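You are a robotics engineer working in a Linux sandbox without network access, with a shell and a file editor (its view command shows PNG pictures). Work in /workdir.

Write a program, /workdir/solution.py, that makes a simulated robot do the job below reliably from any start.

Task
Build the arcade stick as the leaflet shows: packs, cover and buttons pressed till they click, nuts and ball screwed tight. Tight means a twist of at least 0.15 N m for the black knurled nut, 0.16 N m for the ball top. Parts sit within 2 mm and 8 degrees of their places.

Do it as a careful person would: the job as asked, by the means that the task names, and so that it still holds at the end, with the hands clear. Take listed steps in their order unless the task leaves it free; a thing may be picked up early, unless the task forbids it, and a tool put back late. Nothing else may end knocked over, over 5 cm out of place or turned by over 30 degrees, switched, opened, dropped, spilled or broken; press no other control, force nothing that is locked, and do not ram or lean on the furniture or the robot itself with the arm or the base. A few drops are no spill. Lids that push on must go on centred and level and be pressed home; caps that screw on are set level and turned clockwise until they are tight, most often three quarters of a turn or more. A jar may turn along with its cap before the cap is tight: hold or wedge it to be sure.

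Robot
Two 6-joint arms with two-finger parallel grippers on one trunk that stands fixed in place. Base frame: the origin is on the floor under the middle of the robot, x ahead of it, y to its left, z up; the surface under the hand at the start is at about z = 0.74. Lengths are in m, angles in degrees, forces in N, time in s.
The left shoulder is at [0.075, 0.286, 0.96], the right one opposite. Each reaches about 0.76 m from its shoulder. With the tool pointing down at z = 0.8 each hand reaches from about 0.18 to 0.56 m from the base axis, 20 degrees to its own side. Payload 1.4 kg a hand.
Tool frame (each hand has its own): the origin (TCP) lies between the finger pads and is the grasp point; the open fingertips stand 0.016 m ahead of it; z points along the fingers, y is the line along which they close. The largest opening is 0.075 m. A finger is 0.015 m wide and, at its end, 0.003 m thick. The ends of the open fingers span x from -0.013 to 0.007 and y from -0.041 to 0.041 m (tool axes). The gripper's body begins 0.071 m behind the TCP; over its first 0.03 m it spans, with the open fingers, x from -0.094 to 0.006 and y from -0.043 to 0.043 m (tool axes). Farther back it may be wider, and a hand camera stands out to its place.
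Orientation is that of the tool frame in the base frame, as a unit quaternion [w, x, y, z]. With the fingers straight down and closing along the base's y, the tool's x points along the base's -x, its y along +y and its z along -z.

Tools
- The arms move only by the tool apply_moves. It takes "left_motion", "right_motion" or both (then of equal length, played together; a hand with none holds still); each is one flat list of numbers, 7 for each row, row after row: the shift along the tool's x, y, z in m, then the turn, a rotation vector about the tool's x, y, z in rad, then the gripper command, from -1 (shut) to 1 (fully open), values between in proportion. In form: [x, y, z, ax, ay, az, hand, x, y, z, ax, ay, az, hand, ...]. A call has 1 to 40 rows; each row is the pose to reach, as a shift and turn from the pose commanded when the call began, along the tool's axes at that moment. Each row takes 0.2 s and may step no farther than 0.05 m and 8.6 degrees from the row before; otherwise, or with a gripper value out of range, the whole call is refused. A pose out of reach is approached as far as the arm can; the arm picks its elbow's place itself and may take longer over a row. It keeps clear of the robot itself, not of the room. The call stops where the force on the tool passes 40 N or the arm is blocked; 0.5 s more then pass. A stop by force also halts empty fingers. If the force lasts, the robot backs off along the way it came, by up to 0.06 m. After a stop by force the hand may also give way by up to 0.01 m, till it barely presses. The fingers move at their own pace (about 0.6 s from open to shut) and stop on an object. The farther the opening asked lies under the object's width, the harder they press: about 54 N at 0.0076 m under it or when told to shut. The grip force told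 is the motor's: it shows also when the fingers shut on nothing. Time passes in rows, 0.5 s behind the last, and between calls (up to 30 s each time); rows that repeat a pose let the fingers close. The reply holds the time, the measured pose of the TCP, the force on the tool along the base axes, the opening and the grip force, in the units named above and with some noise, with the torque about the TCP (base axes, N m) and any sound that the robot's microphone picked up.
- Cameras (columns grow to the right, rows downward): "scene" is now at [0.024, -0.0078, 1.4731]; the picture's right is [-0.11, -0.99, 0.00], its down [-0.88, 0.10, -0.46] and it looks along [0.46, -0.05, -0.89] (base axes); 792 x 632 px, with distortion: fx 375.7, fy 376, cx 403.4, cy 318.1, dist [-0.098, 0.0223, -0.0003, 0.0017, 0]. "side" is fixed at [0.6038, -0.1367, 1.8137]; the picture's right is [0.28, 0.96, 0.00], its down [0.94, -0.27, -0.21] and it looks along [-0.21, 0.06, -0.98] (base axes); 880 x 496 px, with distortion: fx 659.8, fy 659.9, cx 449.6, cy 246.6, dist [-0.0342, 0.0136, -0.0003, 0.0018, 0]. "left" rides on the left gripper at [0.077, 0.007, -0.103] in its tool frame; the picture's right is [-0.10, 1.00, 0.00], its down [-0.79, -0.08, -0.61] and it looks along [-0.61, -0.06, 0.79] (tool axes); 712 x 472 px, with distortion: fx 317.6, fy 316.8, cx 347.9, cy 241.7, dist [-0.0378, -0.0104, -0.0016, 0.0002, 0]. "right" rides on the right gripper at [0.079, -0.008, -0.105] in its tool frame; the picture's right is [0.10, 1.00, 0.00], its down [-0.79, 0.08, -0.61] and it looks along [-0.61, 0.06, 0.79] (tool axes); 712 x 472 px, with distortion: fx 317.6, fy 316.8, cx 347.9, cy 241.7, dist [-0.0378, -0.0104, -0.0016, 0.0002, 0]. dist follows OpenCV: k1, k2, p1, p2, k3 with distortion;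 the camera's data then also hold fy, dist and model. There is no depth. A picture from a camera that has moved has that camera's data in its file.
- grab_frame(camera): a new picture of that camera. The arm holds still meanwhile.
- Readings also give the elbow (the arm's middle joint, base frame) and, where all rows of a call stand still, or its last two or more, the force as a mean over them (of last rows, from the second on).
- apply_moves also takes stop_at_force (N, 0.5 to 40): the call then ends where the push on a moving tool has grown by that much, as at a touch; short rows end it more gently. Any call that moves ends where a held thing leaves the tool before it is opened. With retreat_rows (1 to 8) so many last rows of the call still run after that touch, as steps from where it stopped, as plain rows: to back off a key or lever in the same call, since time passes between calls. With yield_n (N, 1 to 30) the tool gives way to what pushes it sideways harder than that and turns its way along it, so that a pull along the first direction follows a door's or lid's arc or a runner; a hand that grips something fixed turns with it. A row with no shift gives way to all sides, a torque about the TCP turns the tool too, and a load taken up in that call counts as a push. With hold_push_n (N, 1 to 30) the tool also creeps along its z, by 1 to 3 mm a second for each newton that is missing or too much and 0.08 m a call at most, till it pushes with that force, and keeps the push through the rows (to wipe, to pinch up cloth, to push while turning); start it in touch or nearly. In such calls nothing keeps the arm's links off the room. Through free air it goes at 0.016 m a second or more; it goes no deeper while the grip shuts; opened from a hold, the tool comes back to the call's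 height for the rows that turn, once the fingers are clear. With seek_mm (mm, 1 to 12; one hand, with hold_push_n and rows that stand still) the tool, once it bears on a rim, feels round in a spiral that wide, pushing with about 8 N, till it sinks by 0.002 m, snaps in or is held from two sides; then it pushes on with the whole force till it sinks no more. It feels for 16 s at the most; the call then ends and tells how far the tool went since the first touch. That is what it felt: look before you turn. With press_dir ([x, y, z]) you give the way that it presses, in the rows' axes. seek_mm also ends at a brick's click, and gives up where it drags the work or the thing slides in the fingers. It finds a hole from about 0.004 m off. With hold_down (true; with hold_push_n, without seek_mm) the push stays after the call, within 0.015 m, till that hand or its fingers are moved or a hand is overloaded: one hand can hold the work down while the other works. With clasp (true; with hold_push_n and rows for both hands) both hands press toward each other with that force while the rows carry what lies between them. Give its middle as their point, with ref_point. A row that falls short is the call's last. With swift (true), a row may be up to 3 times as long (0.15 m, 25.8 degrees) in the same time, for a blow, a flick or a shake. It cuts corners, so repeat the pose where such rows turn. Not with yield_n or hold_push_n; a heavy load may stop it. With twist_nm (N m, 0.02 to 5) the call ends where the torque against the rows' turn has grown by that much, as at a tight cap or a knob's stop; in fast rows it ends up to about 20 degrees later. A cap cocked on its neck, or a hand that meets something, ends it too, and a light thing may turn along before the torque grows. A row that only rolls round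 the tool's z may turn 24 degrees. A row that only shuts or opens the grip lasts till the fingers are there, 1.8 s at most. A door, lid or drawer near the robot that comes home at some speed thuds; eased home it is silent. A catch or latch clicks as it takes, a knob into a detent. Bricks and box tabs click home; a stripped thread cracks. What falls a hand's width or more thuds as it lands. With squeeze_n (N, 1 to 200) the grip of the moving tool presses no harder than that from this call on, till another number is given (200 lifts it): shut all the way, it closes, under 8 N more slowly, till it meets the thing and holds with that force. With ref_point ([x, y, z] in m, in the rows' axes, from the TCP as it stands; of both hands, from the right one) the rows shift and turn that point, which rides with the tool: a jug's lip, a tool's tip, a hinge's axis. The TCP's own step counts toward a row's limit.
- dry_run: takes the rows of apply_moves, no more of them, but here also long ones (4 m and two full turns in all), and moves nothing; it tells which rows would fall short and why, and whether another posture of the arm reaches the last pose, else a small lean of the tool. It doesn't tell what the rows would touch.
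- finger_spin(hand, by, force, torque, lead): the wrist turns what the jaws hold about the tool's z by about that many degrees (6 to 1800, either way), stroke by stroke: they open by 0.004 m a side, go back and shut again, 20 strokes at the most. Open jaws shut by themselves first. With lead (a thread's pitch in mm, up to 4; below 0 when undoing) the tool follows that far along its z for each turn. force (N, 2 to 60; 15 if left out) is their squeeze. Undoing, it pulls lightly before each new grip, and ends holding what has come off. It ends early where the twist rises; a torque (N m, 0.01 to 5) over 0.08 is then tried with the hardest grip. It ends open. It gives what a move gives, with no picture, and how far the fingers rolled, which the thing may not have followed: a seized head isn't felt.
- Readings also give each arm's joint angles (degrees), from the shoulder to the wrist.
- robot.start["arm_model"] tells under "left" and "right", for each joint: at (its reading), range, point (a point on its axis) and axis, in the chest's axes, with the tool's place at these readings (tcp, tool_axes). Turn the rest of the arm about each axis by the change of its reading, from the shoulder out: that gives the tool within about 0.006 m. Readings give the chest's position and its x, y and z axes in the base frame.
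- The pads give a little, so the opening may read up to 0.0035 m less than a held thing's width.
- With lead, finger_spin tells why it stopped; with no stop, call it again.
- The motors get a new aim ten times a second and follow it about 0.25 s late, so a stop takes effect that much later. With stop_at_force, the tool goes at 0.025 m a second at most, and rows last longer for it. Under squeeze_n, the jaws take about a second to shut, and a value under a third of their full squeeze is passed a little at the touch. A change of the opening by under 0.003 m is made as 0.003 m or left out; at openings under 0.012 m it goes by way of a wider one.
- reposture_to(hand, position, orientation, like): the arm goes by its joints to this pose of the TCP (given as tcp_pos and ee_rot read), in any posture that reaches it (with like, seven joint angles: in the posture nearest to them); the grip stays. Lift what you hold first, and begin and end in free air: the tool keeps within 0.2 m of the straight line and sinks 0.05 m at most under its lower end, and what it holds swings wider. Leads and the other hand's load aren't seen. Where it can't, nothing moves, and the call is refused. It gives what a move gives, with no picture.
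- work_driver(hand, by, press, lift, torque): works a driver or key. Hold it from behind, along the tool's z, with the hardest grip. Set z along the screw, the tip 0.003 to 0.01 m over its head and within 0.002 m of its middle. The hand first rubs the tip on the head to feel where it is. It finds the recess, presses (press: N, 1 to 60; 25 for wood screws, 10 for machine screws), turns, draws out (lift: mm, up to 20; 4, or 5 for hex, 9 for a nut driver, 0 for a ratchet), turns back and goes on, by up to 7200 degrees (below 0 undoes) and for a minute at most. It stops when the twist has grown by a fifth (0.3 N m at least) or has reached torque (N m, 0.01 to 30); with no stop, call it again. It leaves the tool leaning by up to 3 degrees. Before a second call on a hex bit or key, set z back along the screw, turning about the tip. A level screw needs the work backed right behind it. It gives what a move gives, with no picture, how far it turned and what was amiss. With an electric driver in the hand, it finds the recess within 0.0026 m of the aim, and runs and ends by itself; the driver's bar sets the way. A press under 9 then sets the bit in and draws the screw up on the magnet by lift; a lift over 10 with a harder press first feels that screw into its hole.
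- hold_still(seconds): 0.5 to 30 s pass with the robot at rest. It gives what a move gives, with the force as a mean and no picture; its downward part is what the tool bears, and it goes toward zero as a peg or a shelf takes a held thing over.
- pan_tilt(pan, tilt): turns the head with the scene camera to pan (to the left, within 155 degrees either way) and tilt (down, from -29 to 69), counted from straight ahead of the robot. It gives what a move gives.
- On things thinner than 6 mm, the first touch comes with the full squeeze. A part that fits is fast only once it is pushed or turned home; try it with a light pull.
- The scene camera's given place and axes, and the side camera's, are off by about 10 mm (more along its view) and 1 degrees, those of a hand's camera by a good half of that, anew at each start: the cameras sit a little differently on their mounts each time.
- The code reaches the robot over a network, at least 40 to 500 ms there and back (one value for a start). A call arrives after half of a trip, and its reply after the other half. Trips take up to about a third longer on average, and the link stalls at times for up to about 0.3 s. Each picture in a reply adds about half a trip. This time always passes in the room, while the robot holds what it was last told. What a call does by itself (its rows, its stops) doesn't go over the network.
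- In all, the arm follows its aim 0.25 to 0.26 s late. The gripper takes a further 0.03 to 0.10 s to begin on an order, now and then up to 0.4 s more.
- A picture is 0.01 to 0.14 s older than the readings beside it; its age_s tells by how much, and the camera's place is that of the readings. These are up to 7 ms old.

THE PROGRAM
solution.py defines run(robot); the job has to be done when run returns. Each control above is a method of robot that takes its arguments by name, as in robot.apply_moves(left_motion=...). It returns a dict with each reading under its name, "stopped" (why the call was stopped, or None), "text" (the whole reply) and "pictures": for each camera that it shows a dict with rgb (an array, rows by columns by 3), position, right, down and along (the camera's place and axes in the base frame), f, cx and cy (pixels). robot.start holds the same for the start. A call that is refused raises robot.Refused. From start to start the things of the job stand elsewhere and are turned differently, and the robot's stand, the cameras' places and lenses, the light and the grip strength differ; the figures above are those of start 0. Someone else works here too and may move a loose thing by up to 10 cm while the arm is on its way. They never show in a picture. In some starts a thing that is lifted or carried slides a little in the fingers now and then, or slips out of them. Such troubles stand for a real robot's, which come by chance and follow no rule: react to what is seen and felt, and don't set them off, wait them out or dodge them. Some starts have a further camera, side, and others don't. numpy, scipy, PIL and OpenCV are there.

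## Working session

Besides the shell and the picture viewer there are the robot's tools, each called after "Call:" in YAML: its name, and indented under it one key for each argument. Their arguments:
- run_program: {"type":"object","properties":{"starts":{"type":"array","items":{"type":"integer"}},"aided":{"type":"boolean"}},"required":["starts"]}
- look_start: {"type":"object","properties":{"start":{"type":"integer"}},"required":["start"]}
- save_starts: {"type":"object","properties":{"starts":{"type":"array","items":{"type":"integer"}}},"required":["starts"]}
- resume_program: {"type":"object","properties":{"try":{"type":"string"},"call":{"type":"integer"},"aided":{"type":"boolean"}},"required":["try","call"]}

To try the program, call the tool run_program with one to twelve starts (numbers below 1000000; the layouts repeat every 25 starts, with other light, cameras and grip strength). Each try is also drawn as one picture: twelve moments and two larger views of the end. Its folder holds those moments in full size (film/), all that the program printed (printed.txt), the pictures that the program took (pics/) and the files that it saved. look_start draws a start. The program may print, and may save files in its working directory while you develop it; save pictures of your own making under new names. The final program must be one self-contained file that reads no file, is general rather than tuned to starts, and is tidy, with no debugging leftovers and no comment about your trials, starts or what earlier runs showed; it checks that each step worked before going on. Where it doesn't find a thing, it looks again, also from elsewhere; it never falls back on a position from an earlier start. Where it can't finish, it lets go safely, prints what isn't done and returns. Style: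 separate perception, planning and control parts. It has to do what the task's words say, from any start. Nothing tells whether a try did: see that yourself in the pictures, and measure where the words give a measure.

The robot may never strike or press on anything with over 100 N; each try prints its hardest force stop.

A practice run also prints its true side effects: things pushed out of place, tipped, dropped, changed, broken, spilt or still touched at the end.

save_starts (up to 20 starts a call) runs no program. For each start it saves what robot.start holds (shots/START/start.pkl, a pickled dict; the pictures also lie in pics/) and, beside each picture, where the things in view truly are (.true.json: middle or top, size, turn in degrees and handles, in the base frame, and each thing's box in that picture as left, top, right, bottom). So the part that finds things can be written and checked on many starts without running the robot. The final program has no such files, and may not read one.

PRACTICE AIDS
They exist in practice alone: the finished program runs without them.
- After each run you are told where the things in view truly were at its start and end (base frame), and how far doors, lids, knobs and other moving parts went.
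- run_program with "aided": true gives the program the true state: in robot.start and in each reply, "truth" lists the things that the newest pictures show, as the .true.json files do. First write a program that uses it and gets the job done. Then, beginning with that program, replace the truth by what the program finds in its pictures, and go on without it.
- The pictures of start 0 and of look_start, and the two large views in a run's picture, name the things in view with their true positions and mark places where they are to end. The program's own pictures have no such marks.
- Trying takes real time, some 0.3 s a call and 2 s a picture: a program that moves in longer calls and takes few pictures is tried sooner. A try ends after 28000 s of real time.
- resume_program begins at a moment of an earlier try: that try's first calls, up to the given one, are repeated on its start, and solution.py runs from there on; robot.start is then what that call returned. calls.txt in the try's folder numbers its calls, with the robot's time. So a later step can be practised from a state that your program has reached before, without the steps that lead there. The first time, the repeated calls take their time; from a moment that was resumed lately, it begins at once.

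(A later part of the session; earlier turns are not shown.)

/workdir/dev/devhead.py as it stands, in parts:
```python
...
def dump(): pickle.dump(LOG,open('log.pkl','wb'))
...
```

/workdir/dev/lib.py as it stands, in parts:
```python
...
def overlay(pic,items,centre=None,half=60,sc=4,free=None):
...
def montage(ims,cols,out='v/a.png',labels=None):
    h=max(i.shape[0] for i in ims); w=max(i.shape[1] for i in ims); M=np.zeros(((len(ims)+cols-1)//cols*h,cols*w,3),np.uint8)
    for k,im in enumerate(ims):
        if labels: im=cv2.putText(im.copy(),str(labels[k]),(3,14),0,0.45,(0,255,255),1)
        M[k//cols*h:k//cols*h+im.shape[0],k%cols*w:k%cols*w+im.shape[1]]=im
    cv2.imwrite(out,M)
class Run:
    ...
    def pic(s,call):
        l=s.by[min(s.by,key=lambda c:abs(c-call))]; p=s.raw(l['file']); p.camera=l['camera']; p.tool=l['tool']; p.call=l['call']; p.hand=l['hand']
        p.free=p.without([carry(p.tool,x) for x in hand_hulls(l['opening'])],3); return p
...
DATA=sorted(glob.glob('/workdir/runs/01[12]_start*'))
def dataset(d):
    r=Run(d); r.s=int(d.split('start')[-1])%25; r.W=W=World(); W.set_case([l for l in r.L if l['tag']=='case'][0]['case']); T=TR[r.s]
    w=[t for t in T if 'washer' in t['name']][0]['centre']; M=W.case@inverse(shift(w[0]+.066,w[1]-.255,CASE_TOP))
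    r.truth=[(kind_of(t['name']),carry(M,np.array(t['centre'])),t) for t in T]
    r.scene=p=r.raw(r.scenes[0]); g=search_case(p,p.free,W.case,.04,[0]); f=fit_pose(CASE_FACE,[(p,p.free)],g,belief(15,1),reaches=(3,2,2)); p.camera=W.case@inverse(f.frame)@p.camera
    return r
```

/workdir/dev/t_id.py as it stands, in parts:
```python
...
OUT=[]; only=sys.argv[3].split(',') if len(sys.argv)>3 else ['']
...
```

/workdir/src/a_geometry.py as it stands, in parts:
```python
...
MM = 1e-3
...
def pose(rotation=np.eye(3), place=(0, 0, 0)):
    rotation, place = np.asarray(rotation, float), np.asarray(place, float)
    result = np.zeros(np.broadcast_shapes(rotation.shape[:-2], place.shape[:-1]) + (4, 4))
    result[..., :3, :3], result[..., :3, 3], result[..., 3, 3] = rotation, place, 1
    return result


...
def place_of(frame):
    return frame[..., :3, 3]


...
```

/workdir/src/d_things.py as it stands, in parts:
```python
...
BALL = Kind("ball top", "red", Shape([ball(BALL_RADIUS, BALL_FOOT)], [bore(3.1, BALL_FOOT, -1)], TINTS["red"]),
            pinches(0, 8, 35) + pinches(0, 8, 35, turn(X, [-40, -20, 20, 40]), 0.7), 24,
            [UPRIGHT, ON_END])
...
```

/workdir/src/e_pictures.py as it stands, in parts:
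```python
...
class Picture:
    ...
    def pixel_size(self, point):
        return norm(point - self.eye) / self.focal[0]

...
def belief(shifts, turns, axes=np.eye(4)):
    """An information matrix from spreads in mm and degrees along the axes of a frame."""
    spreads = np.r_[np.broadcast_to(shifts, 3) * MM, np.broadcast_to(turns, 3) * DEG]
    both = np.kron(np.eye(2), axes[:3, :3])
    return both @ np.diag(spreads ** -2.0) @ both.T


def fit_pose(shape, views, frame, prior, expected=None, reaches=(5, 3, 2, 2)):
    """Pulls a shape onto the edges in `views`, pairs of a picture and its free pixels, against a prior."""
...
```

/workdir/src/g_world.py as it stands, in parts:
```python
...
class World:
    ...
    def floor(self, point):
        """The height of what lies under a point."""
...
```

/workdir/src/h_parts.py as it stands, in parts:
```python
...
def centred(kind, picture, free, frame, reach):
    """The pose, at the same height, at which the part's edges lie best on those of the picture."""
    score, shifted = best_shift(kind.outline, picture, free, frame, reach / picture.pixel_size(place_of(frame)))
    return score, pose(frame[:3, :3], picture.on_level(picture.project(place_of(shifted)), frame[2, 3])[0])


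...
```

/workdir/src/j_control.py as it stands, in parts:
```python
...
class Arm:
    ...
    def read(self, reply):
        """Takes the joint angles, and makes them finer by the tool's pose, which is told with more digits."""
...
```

```bash
cd /workdir && cat dev/e7.py dev/devhead.py dev/build.py dev/lib.py dev/fake.py dev/t_plan.py dev/p2.sh
```

```text
RNG=np.random.default_rng(START)
def force(h): return h.arm.reply[h.name+'_wrist_force']
def tool_for(h,frame): return frame@inverse(h.in_hand)
def m_swing(h,entry,depth):
    lined=h.joints_at(tool_for(h,entry)); hover=h.swung(lined,place_of(h.in_hand),entry[2,3]+3.5*MM)
    h.follow([hover]+settling(hover)); say('  hover',h.miss(h.arm.joints,h.in_hand,entry)/PU)
    low=h.swung(h.arm.joints,place_of(h.in_hand),entry[2,3]-depth)[1]+FRICTION[1]
    h.follow([np.r_[h.arm.aim[0],a,h.arm.aim[2:]] for a in np.linspace(h.arm.joints[1]+.5,low,5)])
def down_path(h,entry,top,depth,n): return h.joints_at(tool_for(h,moved(entry,np.linspace(top,-depth,n)[:,None]*Z)))
def m_shake(h,entry,depth,amp=1.6,n=16):
    q=down_path(h,entry,4*MM,depth,n); h.follow([q[0],*shaken(np.vstack([q[:1]]*4+[q]),amp,amp),q[-1]+FRICTION*np.sign(q[-1]-q[0])*.5])
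def m_circle(h,entry,depth,amp=1.6,n=20):
    q=down_path(h,entry,3*MM,depth,n); q=np.vstack([q[:1]]*4+[q]); k=np.arange(len(q))[:,None]
    sw=np.cos(k*np.array([2*np.pi/3,np.pi,np.pi,np.pi,2*np.pi/3,np.pi]))*np.array([1,-1,1,1,-1,1])*amp*FRICTION
    h.follow([q[0],*(q-SAG+sw),q[-1]+FRICTION*np.sign(q[-1]-q[0])*.5])
def m_seek(h,entry,depth):
    h.glide(tool_for(h,moved(entry,3*MM*Z)),settle=True); h.glide(tool_for(h,moved(entry,-1*MM*Z)))
    d=swing(inverse(h.tool),-Z)
    h.arm.play([h.arm.aim]*3,hold_push_n=8,seek_mm=4,press_dir=d.tolist()); h.arm.aim_known=False; say('  seek',[l for l in h.arm.reply['text'].split('\n') if 'ft_torque' in l and h.name in l],force(h))
def m_tilt(h,entry,depth,kind,sides=None):
    sx,sy=RNG.choice([-1,1],2) if sides is None else sides; half=np.abs(kind.shape.corners).max(0); corner=np.array([sx*half[0],sy*half[1],kind.shape.corners[:,2].min()])
    def at(tilt,off,z): return moved(entry@about(corner,turn(Y,sx*tilt*half[1]/half[0])@turn(X,-sy*tilt)),swing(entry,np.array([-sx,-sy,0.])*off)+z*Z)
    push=swing(entry,np.array([sx,sy,0.]))
    h.glide(tool_for(h,at(9,2.5*MM,4*MM)),settle=True)
    q=h.joints_at(tool_for(h,np.array([at(9,2.5*MM,z*MM) for z in (1,-2,-4.5)]+[at(9,0,-4*MM),at(9,0,-4*MM),at(9,0,-4*MM),at(7,0,-4.5*MM),at(4,0,-5*MM),at(2,0,-5.5*MM),at(0,0,-6*MM),at(0,0,-6*MM)])))
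    q=h.arm.lead(q); lat=[0,0,0,1.5,3,3.5,3.5,3,2.5,1.5,0]; dn=[0,0,0,.5,1,1,2,3,4,4,2]
    h.follow([h.arm.bearing(a,push*l-Z*d) for a,l,d in zip(q,lat,dn)])
def pull_out(h,entry):
    if not h.arm.aim_known:
        a=h.arm; a.play([a.aim]); say('  after seek',offset_of(h.tool@h.in_hand,entry)/PU,force(h)); a.play([h.planner.raised(a.aim,z) for z in (.02,.04,.06,.075)]); a.find_aim(a.joints); h.go(tool_for(h,moved(entry,.015*Z)))
    else: h.glide(tool_for(h,moved(entry,.013*Z)),6*MM)
def trials(b,h,st,seat,methods,n,depth=6*MM):
    entry=moved(seat,st.entry*Z)
    for k in range(n):
        name=methods[k%len(methods)]; t0=NOW[0]
        {'swing':lambda:m_swing(h,entry,depth),'shake':lambda:m_shake(h,entry,depth),'shake2':lambda:m_shake(h,entry,depth,2.3),'circle':lambda:m_circle(h,entry,depth),'circle2':lambda:m_circle(h,entry,depth,2.3),
         'seek':lambda:m_seek(h,entry,depth),'tilt':lambda:m_tilt(h,entry,depth,st.kind)}[name]()
        e=offset_of(h.tool@h.in_hand,entry)/PU; t=NOW[0]-t0; f=force(h); h.look(); tr=[x for x in LOG[-3:] if x['tag']=='truth'][-1]['truth']
        tr=min([x for x in tr if kind_of(x['name']) is st.kind] or [dict(centre=[0,0,0],tilt=-1)],key=lambda x:-x['centre'][2])
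        say('TRIAL',st.kind.name.split()[-1],name,'%.1fs'%t,'read',e[:3],'cam',offset_of(h.tool@h.in_hand,entry)[:3]/MM,'true z %.0f tilt %d'%((tr['centre'][2]-entry[2,3])/MM,tr['tilt']),f)
        if k>=n-4 and (tr['centre'][2]-entry[2,3])<-3*MM and h.arm.aim_known or k==n-1: return
        pull_out(h,entry); b.check_held(h,1.5)
def bring(b,st):
    ps=[p for p in b.world.parts if p.kind is st.kind and p.state=='loose']; p=min(ps,key=lambda p:-p.frame[1,3]); say('=====',st.kind.name)
    h,tool=b.fetch(p,st); seat=moved(tool@h.in_hand,-st.let_go*Z); h.go(tool_for(h,moved(seat,(st.entry+.016)*Z))); b.check_held(h,1); return h,p,seat
def finish(b,h,p,st,seat):
    if not h.arm.aim_known: h.arm.play([h.planner.raised(h.arm.aim,.02)])
    else: h.glide(tool_for(h,moved(seat,(st.let_go-2*MM)*Z)))
    say('lowered',offset_of(h.tool@h.in_hand,seat)/PU)
    b.let_go(h,'mounted'); p.frame=seat; h.rise(HOVER+st.entry/2); h.look(); tell(st)
    if st.finish=='press': b.press(p,place_of(seat)+(st.kind.shape.corners[:,2].max()+1.5*MM)*Z); tell(st)
def tell(st):
    tr=[x for x in LOG if x['tag']=='truth'][-1]['truth']; say('  truth',[(t['centre'],t['yaw'],t['tilt']) for t in tr if kind_of(t['name']) is st.kind and t['centre'][2]>.785])
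def mount_lever(b):
    st=LEAFLET_STEPS[3]; h,p,seat=bring(b,st); h.glide(tool_for(h,moved(seat,.030*Z)),settle=True); h.glide(tool_for(h,moved(seat,.016*Z)))
    m_shake(h,moved(seat,.012*Z),7*MM); say('lever',offset_of(h.tool@h.in_hand,seat)/PU); finish(b,h,p,st,seat)
def screw(b,h,p,st,seat,squeeze,swift,tips):
    a=h.arm; axis=place_of(seat); entry=moved(seat,st.entry*Z)
    m_shake(h,entry,7*MM); say('on thread',offset_of(h.tool@h.in_hand,seat)/PU,force(h)); h.look(); tell(st)
    def turned(tool,ang): return about(axis,turn(Z,ang))@tool
    def span(tool,sign):
        ang=sign*np.arange(5,230,5.); ok=np.isfinite(h.planner.reach_costs(turned(tool,ang)))&(room_for(turned(tool,ang),hand_spheres(h.width+.012),b.world.obstacles(h.name,p))[0]>-.002); return ang[np.argmin(np.r_[ok,False])-1]-5*sign if ok[0] else 0
    tool=tool_for(h,moved(seat,(st.entry-5*MM)*Z)); end=span(tool,-1); q=a.lead(h.joints_at(turned(tool,np.linspace(0,end,int(-end/8)+2)[1:])))
    h.follow([a.bearing(x,-3*Z) for x in q]); say('first stroke',end,offset_of(h.tool@h.in_hand,seat)/PU); total=-end
    yaw=np.arctan2(*axis_of(turned(tool,end),0)[1::-1])/DEG+180; tool=tool_pose(np.r_[axis[:2],CASE_TOP+tips+FINGERTIP],yaw)@shift(.001)
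    back=span(tool,1); step=18 if swift else 8; ang=np.linspace(0,back,int(back/step)+2); Q=h.joints_at(turned(tool,ang)); Qb=h.joints_at(turned(tool,np.linspace(0,back,int(back/18)+2))); wide=h.width+.016; h.part=None
    def regrip(sq):
        a.play([a.aim],wide); a.play(a.lead(Qb),swift=True); e=offset_of(h.tool,turned(tool,back))/PU; a.play([a.aim],0,squeeze_n=sq); return e
    for k in range(22):
        t0=NOW[0]; e=regrip(squeeze); w=a.opening; ok=a.play(a.lead(Q[::-1][1:]),swift=swift,twist_nm=0.12)
        done=back-np.interp(-a.joints[5]*np.sign(Q[0,5]-Q[-1,5]),-Q[:,5]*np.sign(Q[0,5]-Q[-1,5]),ang); total+=done
        say('stroke',k,'%.1fs'%(NOW[0]-t0),'turned %.0f total %.0f'%(done,total),'grip err',e[:3],w,'end',offset_of(h.tool,tool)[:3]/MM,a.reply[h.name+'_ft_torque'],force(h))
        if k%3==0 or not ok: h.look(); tell(st)
        if not ok:
            a.play([a.aim],wide); h.rise(.03); a.find_aim(a.joints); h.go(moved(tool,.03*Z),wide); h.glide(tool)
            STOPS.append(k)
            if len(STOPS)>1 and STOPS[-2]==k-1: break
    for sq,tq in ((squeeze,None),(200,.2),(200,.35),(200,.5),(200,None)):
        regrip(sq); j0=a.joints.copy(); rows=a.lead(h.joints_at(turned(tool,back-np.linspace(0,30,11)[1:])))
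        ok=a.play([*rows,rows[-1],rows[-1]],**({'twist_nm':tq} if tq else {})); say('tighten',sq,tq,'dq',a.joints-j0,'lag',a.joints-rows[-1],a.reply[h.name+'_ft_torque'],force(h),a.reply[h.name+'_grasp_force']); h.look(); tell(st)
        a.play([a.aim],wide); Qb=Qb[-2:]
        if not ok: h.rise(.03); a.find_aim(a.joints); h.go(moved(turned(tool,back-20),.03*Z),wide); h.glide(turned(tool,back-20))
    h.rise(.04); h.look(); tell(st)
STOPS=[]
def main(robot):
    s=START%25; task=START//25; b=Builder(robot); b.find_case(); seed(b.world,s); del b.hands['right'],b.planners['right']; b.calibrate('left'); S=LEAFLET_STEPS
    if task in (1,2,3,4,5,6):
        st=S[{1:0,2:1,3:1,4:0,5:2,6:2}[task]]; h,p,seat=bring(b,st)
        trials(b,h,st,seat,{1:['swing','shake','tilt'],2:['circle','shake2','tilt','circle2'],3:['seek','tilt','shake'],4:['circle2','seek','circle','shake2'],5:['shake','circle','swing'],6:['circle2','shake2','seek','shake']}[task],16,4*MM if st is S[2] else 6*MM); finish(b,h,p,st,seat)
    else:
        mount_lever(b)
        if task in (7,8): st=S[4+task-7]; h,p,seat=bring(b,st); screw(b,h,p,st,seat,{7:10,8:18}[task],True,.008)
        if task in (9,10): st=S[8]; h,p,seat=bring(b,st); screw(b,h,p,st,seat,{9:8,10:15}[task],True,.044)
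        if task in (11,12):
            st=S[6]; h,p,seat=bring(b,st); m_shake(h,moved(seat,st.entry*Z),6*MM,n=10)
            if task==12: m_shake(h,moved(seat,.031*Z),5*MM); say('sleeve',offset_of(h.tool@h.in_hand,seat)/PU)
            b.let_go(h,'mounted'); p.frame=seat; h.rise(.03); h.look(); tell(st)
            st=S[7]; h,p,seat=bring(b,st); trials(b,h,st,seat,['shake','circle','swing','circle2'],12,5*MM); finish(b,h,p,st,seat)
import os,pickle,time,re,traceback,sys
np.set_printoptions(precision=2,suppress=True,linewidth=190)
NOW=[0]; LOG=[]; ROBOT=[None]; NCALL=[0]
def note(tag,**kw):
    if 'picture' in kw:
        p=kw.pop('picture'); kw.update(camera=p.camera,told=p.told,tool=getattr(p,'tool',None)); p.number=NCALL[0]
    LOG.append(dict(tag=tag,call=NCALL[0],cpu=time.process_time(),**kw))
    if tag=='say': 
        with open('say.txt','a') as f: f.write('%d %.0fs %s\n'%(NCALL[0],NOW[0],kw['text']))
def say(*a): note('say',text=' '.join(str(x) for x in a))
def dump(): pickle.dump(LOG,open('log.pkl','wb'))
class Counted:
    def __init__(s,r): s.r=r; s.start=r.start; s.Refused=r.Refused
    def __getattr__(s,n):
        def f(**kw):
            NCALL[0]+=1; r=getattr(s.r,n)(**kw); NOW[0]=r.get('t',NOW[0])
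            if 'truth' in r: LOG.append(dict(tag='truth',call=NCALL[0],truth=r['truth']))
            extra=[l for l in r.get('text','').split('\n') if not re.match(r'(t:|stops so far|left_|right_|chest|head |(left|right) joints allow)',l)]
            if n!='grab_frame' and (extra or r.get('stopped')): say('   >>',n,r.get('stopped'),' | '.join(e for e in extra if not r.get('stopped') or r['stopped'] not in e)[:400])
            return r
        return f
PU=np.array([MM]*3+[DEG]*3)

START=int(re.search(r'start(\d+)',os.getcwd()).group(1)) if 'start' in os.getcwd() else 0
NAMES={'lever':LEVER,'sleeve':SLEEVE,'washer':WASHER,'battery':BATTERY,'encoder':ENCODER,'cover':COVER,'nut':NUT,'ball':BALL,**{c+' button':k for c,k in BUTTONS.items()}}
def kind_of(n): return [k for s,k in NAMES.items() if s in n][0]
def seed(W,s):
    T=pickle.load(open('/workdir/dev/truth.pkl','rb'))[s]; w=[t for t in T if 'washer' in t['name']][0]['centre']; M=W.case@inverse(shift(w[0]+.066,w[1]-.255,CASE_TOP))
    for t in T:
        k=kind_of(t['name']); fr=turn(Z,t['yaw']+{BATTERY:180,ENCODER:180,LEVER:90}.get(k,0)); c=carry(M,np.array(t['centre']))
        if 3<t['tilt']<60 and k is not BALL:
            l=W.on_bench(c); d=np.r_[l[:2]-MAT_AREA[0],MAT_AREA[1]-l[:2]]; fr=turn(np.cross(Z,np.array([-X,-Y,X,Y])[d.argmin()]),t['tilt'])@fr
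        W.parts.append(Part(k,pose((M@fr)[:3,:3],c),'loose' if t['tilt']<30 else 'odd'))
def run(robot):
    robot=Counted(robot)
    try: main(robot)
    except Exception: traceback.print_exc(); say(traceback.format_exc())
    dump()
import glob,sys
# usage: build.py [final | extra files...]
src=''.join(open(f).read() for f in sorted(glob.glob('/workdir/src/[a-z]_*.py')))
if sys.argv[1:]==['final']:
    src=''.join(l for l in src.splitlines(True) if not l.rstrip().endswith('# dev'))
else:
    src+='\n'+open('/workdir/dev/devhead.py').read()+''.join('\n'+open(f).read() for f in sys.argv[1:])
open('/workdir/solution.py','w').write(src.rstrip()+'\n'); compile(src,'solution.py','exec'); print(len(src.splitlines()),'lines')
import glob,pickle,time,sys,json
for f in sorted(glob.glob('/workdir/src/[a-h]_*.py')): exec(compile(open(f).read(),f,'exec'))
NOTES=[]
def note(tag,**kw): NOTES.append(dict(tag=tag,**kw))
def say(*a): pass
np.set_printoptions(precision=2,suppress=True,linewidth=190)
def quaternion_pose(place,w): return pose(Rotation.from_quat(np.roll(w,-1)).as_matrix(),place)
def overlay(pic,items,centre=None,half=60,sc=4,free=None):
    c=pic.project(place_of(items[0][1]) if centre is None else centre); x0,y0=np.round(c).astype(int)-half
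    im=(255*(pic.rgb/255.)**.7).astype(np.uint8)
    if free is not None: im=np.where(free[...,None]>0,im,im//2+np.uint8([0,0,60]))
    im=cv2.warpAffine(im[...,::-1].copy(),np.array([[sc,0,-x0*sc],[0,sc,-y0*sc]],float),(int(2*half*sc),)*2,flags=cv2.INTER_CUBIC)
    for sh,fr in items:
        e,_,px,ac=pic.edge_lines(sh,fr)
        for u,k in zip(px,e['sort']): cv2.circle(im,tuple(np.round((u-[x0,y0])*sc).astype(int).tolist()),1,(255,0,255) if k==MARK else (255,255,0),-1)
    return im
def montage(ims,cols,out='v/a.png',labels=None):
    h=max(i.shape[0] for i in ims); w=max(i.shape[1] for i in ims); M=np.zeros(((len(ims)+cols-1)//cols*h,cols*w,3),np.uint8)
    for k,im in enumerate(ims):
        if labels: im=cv2.putText(im.copy(),str(labels[k]),(3,14),0,0.45,(0,255,255),1)
        M[k//cols*h:k//cols*h+im.shape[0],k%cols*w:k%cols*w+im.shape[1]]=im
    cv2.imwrite(out,M)
class Run:
    def __init__(s,d):
        s.d=d if '/' in d else glob.glob('/workdir/runs/'+d+'*')[0]; s.L=pickle.load(open(s.d+'/log.pkl','rb'))
        s.files=sorted(f for f in glob.glob(s.d+'/pics/*.png') if not f.split('/')[-1].startswith('000'))
        s.looks=[l for l in s.L if l['tag']=='look']; hf=[f for f in s.files if 'scene' not in f and 'side' not in f]
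        for l,f in zip(s.looks,hf): l['file']=f
        s.by={l['call']:l for l in s.looks}; s.scenes=[f for f in s.files if 'scene' in f]
    def raw(s,f):
        j=json.load(open(f[:-4]+'.json')); j['rgb']=cv2.imread(f)[...,::-1]; return Picture(j)
    def pic(s,call):
        l=s.by[min(s.by,key=lambda c:abs(c-call))]; p=s.raw(l['file']); p.camera=l['camera']; p.tool=l['tool']; p.call=l['call']; p.hand=l['hand']
        p.free=p.without([carry(p.tool,x) for x in hand_hulls(l['opening'])],3); return p
    def fit(s,call): return [l for l in s.L if l['tag']=='fit' and l['call']==call][-1]
KINDS={k.name:k for k in (BATTERY,ENCODER,COVER,LEVER,NUT,SLEEVE,WASHER,BALL,*BUTTONS.values())}
TR=pickle.load(open('/workdir/dev/truth.pkl','rb'))
NAMES={'lever':LEVER,'sleeve':SLEEVE,'washer':WASHER,'battery':BATTERY,'encoder':ENCODER,'cover':COVER,'nut':NUT,'ball':BALL,**{c+' button':k for c,k in BUTTONS.items()}}
def kind_of(n): return [k for s,k in NAMES.items() if s in n][0]
DATA=sorted(glob.glob('/workdir/runs/01[12]_start*'))
def dataset(d):
    r=Run(d); r.s=int(d.split('start')[-1])%25; r.W=W=World(); W.set_case([l for l in r.L if l['tag']=='case'][0]['case']); T=TR[r.s]
    w=[t for t in T if 'washer' in t['name']][0]['centre']; M=W.case@inverse(shift(w[0]+.066,w[1]-.255,CASE_TOP))
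    r.truth=[(kind_of(t['name']),carry(M,np.array(t['centre'])),t) for t in T]
    r.scene=p=r.raw(r.scenes[0]); g=search_case(p,p.free,W.case,.04,[0]); f=fit_pose(CASE_FACE,[(p,p.free)],g,belief(15,1),reaches=(3,2,2)); p.camera=W.case@inverse(f.frame)@p.camera
    return r
# offline smoke test: perfect arm, blank pictures, no perception
import sys,os,pickle; start=int(sys.argv[1]); d=f'/tmp/fake_start{start}'; os.makedirs(d,exist_ok=True); src=open('/workdir/solution.py').read(); st=pickle.load(open(f'/workdir/shots/{start%25}/start.pkl','rb')); TR=pickle.load(open('/workdir/dev/truth.pkl','rb'))[start%25]
os.chdir(d); open('say.txt','w').close(); exec(compile(src,'solution.py','exec'))
class Fake:
    class Refused(Exception): pass
    def __init__(s): s.start=st; s.t=0; s.q={h:np.delete(st[h+'_joint angles'],2) for h in SIDES}; s.w={h:.075 for h in SIDES}; s.width=0
    def reply(s):
        r=dict(t=s.t,stopped=None,text='t: 0',truth=TR)
        for h in SIDES:
            T=chain(h,s.q[h])[0]; r.update({h+'_joint angles':np.insert(s.q[h],2,0),h+'_tcp_pos':place_of(T),h+'_ee_rot':np.roll(Rotation.from_matrix(T[:3,:3]).as_quat(),1),h+'_gripper_width':s.w[h],h+'_grasp_force':0,h+'_wrist_force':[0,0,0],h+'_ft_torque':[0,0,0]})
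        return r
    def apply_moves(s,left_motion=None,right_motion=None,**kw):
        for h,m in (('left',left_motion),('right',right_motion)):
            if m is None: continue
            m=np.reshape(m,(-1,7)); assert len(m)<=40 and np.isfinite(m).all(); T=np.concatenate([np.eye(4)[None],twist(m[:,:6])]); d,a=gap(T[:-1],T[1:]); k=3 if kw.get('swift') else 1; assert d.max()<=.05*k and a.max()<=8.6*k
            q=solve_joints(h,chain(h,s.q[h])[0]@T[1:]); assert np.isfinite(q).all() and (q>JOINT_LIMITS[:,0]).all() and (q<JOINT_LIMITS[:,1]).all(),q
            s.q[h]=q[-1]; w=(m[-1,6]+1)/2*.075; s.w[h]=w if w>0 else (s.w[h]-.01 if s.w[h]!=s.width else s.width); s.width=s.w[h] if w<=0 else -1; s.t+=.2*len(m)+.8
        return s.reply()
    def reposture_to(s,hand,like,**kw): s.q[hand]=np.delete(like,2); return s.reply()
    def pan_tilt(s,**kw): return s.reply()
    def grab_frame(s,camera): p=dict(st['pictures'][camera]); p['rgb']=p['rgb']*0+100; return dict(pictures={camera:p},truth=TR)
w=[t for t in TR if 'washer' in t['name']][0]['centre']
Builder.find_case=lambda s:(s.use(None),s.world.set_case(shift(w[0]+.066,w[1]-.255,CASE_TOP)))
best_shift=lambda shape,p,free,frame,*a:(0,frame); search_case=lambda p,f,g,*a:g
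run(Fake()); os.system('tail -n %s say.txt | cut -c1-200'%(sys.argv[2] if len(sys.argv)>2 else 3))
exec(open('dev/lib.py').read()); exec(open('src/i_planning.py').read())
TR=pickle.load(open('dev/truth.pkl','rb'))
NAMES={'lever':LEVER,'sleeve':SLEEVE,'washer':WASHER,'battery':BATTERY,'encoder':ENCODER,'cover':COVER,'nut':NUT,'ball':BALL,**{c+' button':k for c,k in BUTTONS.items()}}
def kind_of(n): return [k for s,k in NAMES.items() if s in n][0]
def truth_world(s,rng):
    T=TR[s]; w=[t for t in T if 'washer' in t['name']][0]['centre']; W=World(); W.set_case(shift(w[0]+.065,w[1]-.255,CASE_TOP))
    for t in T:
        k=kind_of(t['name']); yaw=t['yaw']+{BATTERY:180,ENCODER:180,LEVER:90}.get(k,0); fr=turn(Z,yaw); c=np.array(t['centre'])
        if t['tilt']>70 or k is BALL: fr=turn(Z,rng.uniform(0,360))@turn(Y,t['tilt'])
        elif t['tilt']>3:
            l=W.on_bench(c); d=np.r_[l[:2]-MAT_AREA[0],MAT_AREA[1]-l[:2]]; out=np.array([-X,-Y,X,Y])[d.argmin()]; fr=turn(np.cross(Z,out),t['tilt'])@fr
        W.parts.append(Part(k,pose(fr[:3,:3],c)))
    return W
if __name__=='__main__':
  print({k.name:len(k.grasps) for k in NAMES.values()})
  for s in map(int,sys.argv[1:]):
    rng=np.random.default_rng(s); W=truth_world(s,rng); PL={h:Planner(W,Calibration(h,shift(.078,0,-.104))) for h in SIDES}; t0=time.time(); out=[]
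    for p in PL.values(): p.calibration.terms[6:]=0
    for st in LEAFLET_STEPS:
        ps=[p for p in W.parts if p.kind is st.kind and p.state=='loose']
        if not ps: W.parts.append(Part(st.kind,W.case@st.seat,'mounted')); continue
        p=ps[0]; R=Route(W,PL,p,st); txt=st.kind.name.split()[0]+':'
        for n in range(6):
            g=R.grasp()
            if g is None: txt+='NOGRASP(seat %s)'%[round(float(c.min()),1) for c in R.seat_costs.values()]; break
            G=inverse(p.frame)@g.tool; tool,seat=R.destination(g.hand,G,g.width)
            if tool is None: txt+='NODEST'; break
            txt+=f"{g.hand[0].upper()}{angle_between(axis_of(g.tool),-Z):.0f}>{angle_between(axis_of(tool),-Z):.0f} "
            p.frame=tool@inverse(G)
            if seat: break
            p.frame=moved(p.frame,-1.5*MM*Z)
        p.frame=W.case@st.seat; p.state='mounted'; out.append(txt)
    print(s,'%.1fs'%(time.time()-t0),' '.join(out))
export OMP_NUM_THREADS=1 OPENBLAS_NUM_THREADS=1; s=$1; shift; (python3 $s 0 2 "$@" > /tmp/o0 2>&1 & python3 $s 1 2 "$@" > /tmp/o1 2>&1; wait); sort -s -n -k1,1 /tmp/o0 /tmp/o1
```

View /workdir/start0/pics/000_scene.png

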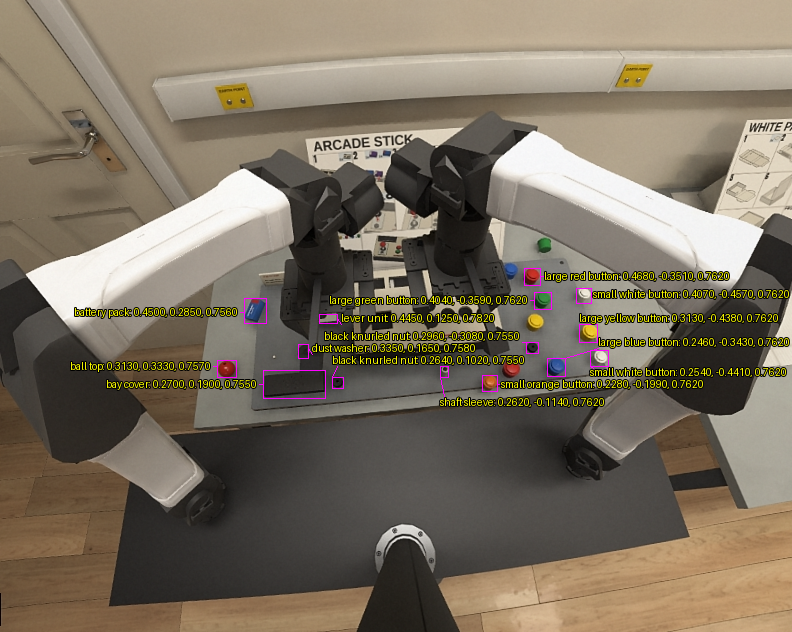

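```bash
cd /workdir && ls runs | tr '\n' ' '; ls v | head -30; cat dev/t_dry4.py; cat dev/e8.py; cat dev/t_id2.py dev/t_find.py
```

```text
003_start0 004_start0 005_start0 005_start20 005_start4 005_start9 006_start0 007_start0 008_start0 008_start3 009_start1 010_start101 010_start126 010_start151 010_start176 010_start201 010_start226 010_start251 010_start26 010_start276 010_start301 010_start51 010_start76 011_start325 011_start327 011_start328 011_start329 011_start330 011_start331 011_start332 011_start333 011_start334 011_start335 011_start336 011_start337 012_start338 012_start339 012_start340 012_start341 012_start342 012_start343 012_start344 012_start345 012_start346 012_start347 012_start348 012_start349 013_start1 013_start2 013_start3 013_start5 013_start6 a.png
b.png
r4
side_a.png
side_b.png
side_c.png
exec(open('dev/t_dry3.py').read().split("S0=")[0])
F=hand_spheres(.05)[:2*len(FINGER_SPHERES)]/MM
F=F[F[:,3]>0][::1]
PF=carry(T,F[:,:3]*MM)/MM
B0=np.array([(-75,30,-80,25),(-15,30,-80,25),(-44,0,-125,44),(-44,0,-175,40),(-44,0,-235,35),(30,0,-115,17),(80,0,-112,24)],float)
p0=np.r_[B0.ravel(),160,790,862,430,25,60,300,60,880,1040,10]
def dist(p,detail=False):
    s=p[:-11].reshape(-1,4); s=np.vstack([s,s[:2]*[1,-1,1,1]]); c=p[-11:]; P=np.concatenate([carry(T,s[:,:3]*MM)/MM,PF],1); r=np.r_[s[:,3],F[:,3]]
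    d=np.stack([boxd(P,np.array([-200,-c[3],c[1]]),np.array([c[0],c[3],c[2]]))-c[4],cyl(P,c[5:7],c[7],c[8],c[9])-c[10]],-1)-r[:,None]
    return d if detail else d.reshape(len(T),-1).min(1)
y=np.where(bad,-1,1)
def res(p,w): return np.r_[np.sqrt(2*np.logaddexp(0,-y*dist(p)/w)+1e-9),(p-p0)/15]
p=p0.copy()
for w in (6,3,1.5):
    p=least_squares(res,p,args=(w,),loss='soft_l1',max_nfev=25).x; d=dist(p); print(w,'missed bad',(bad&(d>0)).sum(),'false',(~bad&(d<0)).sum(),bad.sum(),np.sort(d[bad])[-8:])
print(p[:-11].reshape(-1,4),p[-11:]); D=dist(p,True)
import collections; print(collections.Counter(tuple(map(int,np.unravel_index(x.argmin(),x.shape))) for x in D[bad]))
def main(robot):
    s=START%25; b=Builder(robot); b.find_case(); seed(b.world,s); note('case',case=b.world.case); T=pickle.load(open('/workdir/dev/truth.pkl','rb'))[s]
    for name in ('left','right'):
        b.calibrate(name); h=b.hands[name]; todo=[]
        for p,t in zip(b.world.parts,T):
            if (p.frame[1,3]>0)!=(name=='left'): continue
            n=2 if t['tilt']>3 or p.kind is BALL else int(p.kind in (SLEEVE,LEVER,COVER,ENCODER) and s%2==0 or p.kind in (NUT,WASHER,BATTERY) and s%2==1)
            if n: todo.append((p,n))
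        if name=='right': todo+=[(Part(NUT,b.world.case@shift(x,-.33,-.04)),1) for x in (-.1,.07)]
        for p,n in todo:
            eyes=[]
            for k in range(n):
                tool=h.planner.viewpoint(place_of(p.frame),h.arm.joints,but=p,avoid=eyes,steepest=90 if k==0 else 55)
                if tool is None: say('no view',p.kind.name); continue
                h.go(tool,FULL_OPENING); pic=h.look(); eyes.append(pic.eye); note('target',kind=p.kind.name,frame=p.frame,number=pic.number)
exec(open('dev/lib.py').read())
O=sorted(pickle.load(open('/tmp/id0.pkl','rb'))+pickle.load(open('/tmp/id1.pkl','rb')),key=lambda o:(o['true'],o['s'],o['n'])); P=lambda x:np.percentile(x,[0,10,50,100]); bad=[]
for k in sorted({o['true'] for o in O}):
    for v in (1,2):
        A=[o for o in O if o['true']==k and o['real'] and o['views']==v]
        if A: print('%-14s'%k,v,len(A),'score',P([o['score'] for o in A]),'support',P([o['support'] for o in A]),'margin',P([min(o['margin'],1) for o in A])[:3],'t %.1f'%np.mean([o['time'] for o in A]))
A=[o for o in O if not o['real']]
if A: print('empty',P([o['score'] for o in A]),P([o['support'] for o in A]))
for o in O:
    te=abs(o['tilt']-o['ttilt']); te=min(te,abs(180-o['tilt']-o['ttilt'])) if o['true']=='sleeve' else te
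    if o['real'] and (o['kind']!=o['true'] or (te>6 and o['true']!='ball top') or o['yawerr']>6 or norm(o['err'])>5) or not o['real'] and o['score']>.7:
        bad.append(o); print(o['s'],o['n'],o['true'],o['kind'] if o['kind']!=o['true'] else '','v',o['views'],'tilt %.0f/%d yaw %.0f'%(o['tilt'],o['ttilt'],o['yawerr']),o['err'].round(),'sc %.2f sup %.2f m %.2f slant %.0f'%(o['score'],o['support'],o['margin'],o['slant']))
ims=[]
for o in bad[:50]:
    r=Run([d for d in DATA if int(d[-3:])%25==o['s']][0]); p=r.pic(o['n']); k=KINDS[o['kind']]; half=int((k.shape.radius+.012)/p.pixel_size(place_of(o['frame']))); ims.append(overlay(p,[(k.shape,o['frame'])],half=half,sc=93/half))
if ims: montage(ims,8,labels=['%d/%d %d'%(o['s'],o['n'],o['ttilt']) for o in bad])
exec(open('dev/lib.py').read())
import collections
ims=[]; ALL=[]
for d in DATA[int(sys.argv[1])::int(sys.argv[2])]:
    r=dataset(d); W=r.W; t0=time.time(); NOTES.clear(); wanted=[s.kind for s in LEAFLET_STEPS]; find_parts(W,r.scene,wanted,.15); out=[]
    for k,c,t in r.truth:
        ps=[p for p in W.parts if p.kind is k]; ds=[norm(place_of(p.frame)-c) for p in ps] or [1]; i=int(np.argmin(ds))
        if ds[i]>.01: out.append('MISS %s t%d d%.0f'%(k.name,t['tilt'],ds[i]/MM))
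        else:
            tilt=angle_between(axis_of(ps[i].frame),Z)
            if k is not BALL and abs(tilt-t['tilt'])>15: out.append('tilt %s %d/%d'%(k.name,tilt,t['tilt']))
    for n in NOTES:
        for k,v in n['best'].items():
            for sc,fr in v:
                dd,kn=min((norm(place_of(fr)-c),kk.name) for kk,c,t in r.truth); ALL.append((k.name,kn if dd<.012 else 'none',sc))
    print(r.s,'%.1fs'%(time.time()-t0),len(W.parts),out,flush=True)
    pickle.dump([(p.kind.name,p.frame,p.support) for p in W.parts],open('/tmp/found%d.pkl'%r.s,'wb'))
pickle.dump(ALL,open('/tmp/all%s.pkl'%sys.argv[1],'wb'))
```

```bash
cd /workdir && ls runs/011_start325/pics | head -8; python3 -c "
import cv2,glob
f=[f for f in sorted(glob.glob('runs/011_start325/pics/*scene.png'))][-1]; im=cv2.imread(f); cv2.imwrite('v/a.png',cv2.resize(im[120:480,130:700],None,fx=2.4,fy=2.4,interpolation=cv2.INTER_CUBIC))"; bash dev/p2.sh dev/t_find.py
```

```text
000_left.json
000_left.png
000_right.json
000_right.png
000_scene.json
000_scene.png
000_side.json
000_side.png
0 4.5s 20 ['tilt battery pack 0/20', 'MISS white button t0 d20', 'tilt white button 85/0']
2 4.2s 20 ['tilt battery pack 0/21', 'tilt white button 85/0', 'tilt white button 85/0', 'tilt green button 0/23']
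3 4.7s 20 ['MISS ball top t0 d388', 'tilt white button 85/0', 'tilt white button 85/0']
4 5.0s 20 ['MISS battery pack t0 d13', 'tilt white button 85/0', 'tilt white button 85/0']
5 4.5s 20 []
6 4.4s 19 ['MISS sleeve t90 d1000', 'MISS orange button t0 d12', 'tilt white button 85/0']
7 4.5s 20 ['MISS ball top t33 d801', 'tilt white button 85/0', 'MISS yellow button t0 d12']
8 4.5s 20 ['MISS sleeve t0 d521', 'MISS white button t0 d11', 'tilt white button 85/0']
9 4.6s 20 ['tilt nut 0/90', 'tilt white button 85/0', 'tilt yellow button 0/20']
10 4.6s 20 ['tilt nut 0/43', 'tilt white button 85/0', 'tilt white button 85/0']
11 4.7s 20 ['tilt encoder 0/25', 'tilt nut 0/47', 'tilt white button 85/0', 'tilt white button 85/0']
12 4.7s 20 ['tilt nut 0/50', 'tilt nut 0/51', 'tilt white button 85/0', 'tilt white button 85/0']
13 4.5s 20 ['tilt encoder 0/19', 'MISS ball top t0 d443', 'MISS white button t0 d19', 'tilt orange button 0/85', 'tilt white button 85/0', 'MISS red button t0 d237', 'tilt yellow button 85/45']
14 4.9s 20 ['MISS sleeve t0 d12', 'MISS ball top t0 d361', 'MISS white button t0 d19', 'MISS white button t0 d11', 'tilt yellow button 85/20', 'tilt blue button 0/21']
15 4.4s 20 ['tilt encoder 0/17', 'tilt white button 44/0', 'MISS white button t0 d19', 'tilt blue button 0/22']
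16 4.4s 20 ['tilt battery pack 0/16', 'tilt white button 85/0', 'tilt white button 85/0', 'tilt green button 85/21']
17 4.0s 20 ['tilt white button 85/0', 'MISS orange button t0 d11', 'MISS white button t0 d11']
18 4.4s 20 ['MISS battery pack t0 d651', 'tilt encoder 0/17']
19 3.8s 20 ['MISS sleeve t0 d555', 'tilt nut 0/27', 'tilt nut 0/43', 'tilt white button 85/0', 'tilt white button 85/0']
20 4.0s 20 ['MISS sleeve t0 d629', 'MISS white button t85 d314', 'tilt white button 85/0']
21 4.2s 20 ['tilt battery pack 0/16', 'tilt white button 85/0', 'tilt white button 85/0']
22 4.1s 20 ['tilt sleeve 29/0', 'MISS white button t0 d19', 'tilt white button 85/0']
23 3.9s 20 ['tilt nut 0/46', 'tilt white button 85/0', 'MISS orange button t0 d11']
24 3.9s 20 ['tilt nut 0/90', 'tilt white button 85/0']
```

View /workdir/v/a.png

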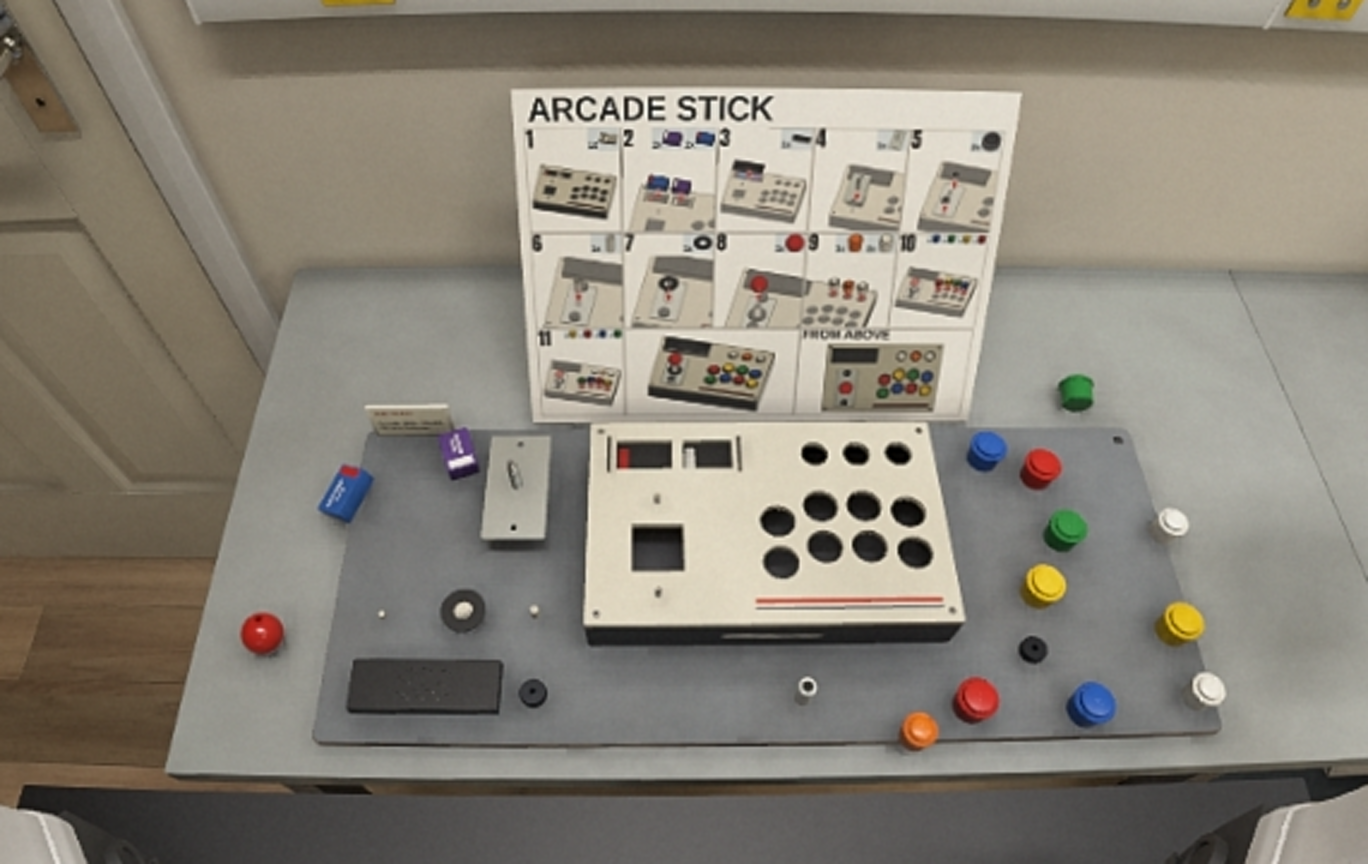

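```bash
cd /workdir && cat dev/t_id.py; cat > dev/t_ball0.py <<'E'
exec(open('dev/lib.py').read())
ims=[];lab=[];OUT=[]
for d in DATA:
    r=dataset(d); W=r.W
    k,c,t=[x for x in r.truth if x[0] is BALL][0]; views=[]
    for l in r.L:
        if l['tag']=='target' and l['kind']=='ball top':
            p=r.pic(l['number']); views.append((p,p.free))
    if not views: continue
    fr=pose(place=c); _,fr=centred(BALL,*views[0],fr,.008); f=fit_pose(BALL.outline,views,fr,belief((10,10,3),.01),reaches=(8,5,3,2,2))
    print(r.s,t['tilt'],len(views),'h %.1f'%((f.frame[2,3]-W.floor(place_of(f.frame)))/MM),'%.2f'%f.support,(place_of(f.frame)-c)/MM)
    OUT.append((d,t['tilt'],f.frame,[p.call for p,_ in views]))
    if t['tilt']>3 or r.s in (3,4,8,24,11,20):
        for p,_ in views:
            half=int(.024/p.pixel_size(c)); ims.append(overlay(p,[],centre=place_of(f.frame),half=half,sc=110/half)); lab.append('%d t%d'%(r.s,t['tilt']))
montage(ims,6,labels=lab); pickle.dump(OUT,open('dev/balls.pkl','wb'))
E
python3 dev/t_ball0.py
```

```text
exec(open('dev/lib.py').read())
OUT=[]; only=sys.argv[3].split(',') if len(sys.argv)>3 else ['']
for d in DATA[int(sys.argv[1])::int(sys.argv[2])]:
    r=dataset(d); W=r.W; rng=np.random.default_rng(r.s); prev=None
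    for l in r.L:
        if l['tag']!='target' or not any(o in l['kind'] for o in only): continue
        k=KINDS[l['kind']]; c=place_of(l['frame']); dd,kk,t=min(((norm(cc-c),kk,t) for kk,cc,t in r.truth if kk is k),key=lambda x:x[0]); real=dd<.005
        if not real and len(sys.argv)>3: continue
        p=r.pic(l['number']); view=(p,p.without([carry(W.case,CASE_BODY.corners)],1)); t0=time.time(); NOTES.clear()
        if prev is not None and norm(prev[0]-c)<1e-6: part=prev[1]; views=prev[2]+[view]; reach=10*MM
        else: part=Part(k,pose(place=c+np.r_[rng.uniform(-.008,.008,2),0])); views=[view]; reach=20*MM
        group=[g for g in KINDS.values() if g.colour==k.colour and (g is k or max(g.shape.radius,k.shape.radius)<.04)]
        sc,kind,fit=recognise(Overview(W,p),part,group,views,reach); part.frame=fit.frame; part.kind=kind; prev=(c,part,views)
        H=sorted(((n['fit'].evidence+n['silhouette']-oddness(n['fit'].frame),n) for n in NOTES),key=lambda x:-x[0]); alt=[x for x in H if x[1]['kind']!=kind.name or kind.turn_between(x[1]['fit'].frame,fit.frame)>25]
        o=dict(s=r.s,n=l['number'],real=real,true=k.name,kind=kind.name,frame=fit.frame,score=sc,support=fit.support,err=(place_of(fit.frame)-c)/MM,tilt=angle_between(axis_of(fit.frame),Z),ttilt=t['tilt'],views=len(views),slant=angle_between(p.eye-c,Z),
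               yawerr=kind.turn_between(levelled(k,fit.frame),levelled(k,l['frame'])) if not k.is_round else 0,margin=sc-alt[0][0] if alt else 9,time=time.time()-t0); OUT.append(o)
pickle.dump(OUT,open('/tmp/id%s.pkl'%sys.argv[1],'wb'))
0 155 2 h 17.3 0.63 [ 2.03 -0.61  0.33]
2 33 2 h 17.9 0.51 [-1.18  0.68 -0.1 ]
3 0 2 h 16.7 0.70 [-0.    0.84 -0.34]
4 0 2 h 17.3 0.48 [-0.99  0.17  0.28]
5 78 2 h 15.8 0.41 [ 0.3   0.34 -1.21]
6 0 2 h 16.6 0.71 [-0.03  0.35 -0.42]
7 33 2 h 16.8 0.54 [ 0.24  0.25 -1.17]
8 0 2 h 16.4 0.55 [ 0.59  1.64 -0.59]
9 180 2 h 16.9 0.65 [ 0.89  0.89 -0.12]
11 0 2 h 16.9 0.59 [-0.92 -0.99 -0.13]
12 0 2 h 16.4 0.67 [-0.12  0.08 -0.58]
13 0 2 h 16.5 0.57 [ 0.55  0.95 -0.48]
14 0 2 h 16.3 0.72 [-0.24  0.06 -0.69]
15 155 2 h 16.9 0.69 [-0.07  0.24 -0.12]
16 0 2 h 16.0 0.77 [ 0.09  0.   -1.02]
17 0 2 h 14.7 0.59 [ 0.77 -1.7  -2.34]
18 0 2 h 16.8 0.65 [ 1.42  1.95 -0.18]
19 0 2 h 16.4 0.66 [-0.32 -0.16 -0.62]
20 0 2 h 16.1 0.70 [-0.    0.14 -0.89]
21 0 2 h 16.0 0.55 [-0.    0.09 -1.03]
22 0 2 h 17.1 0.63 [-1.48 -0.27  0.09]
24 0 2 h 16.3 0.60 [-0.03  1.59 -0.71]
```

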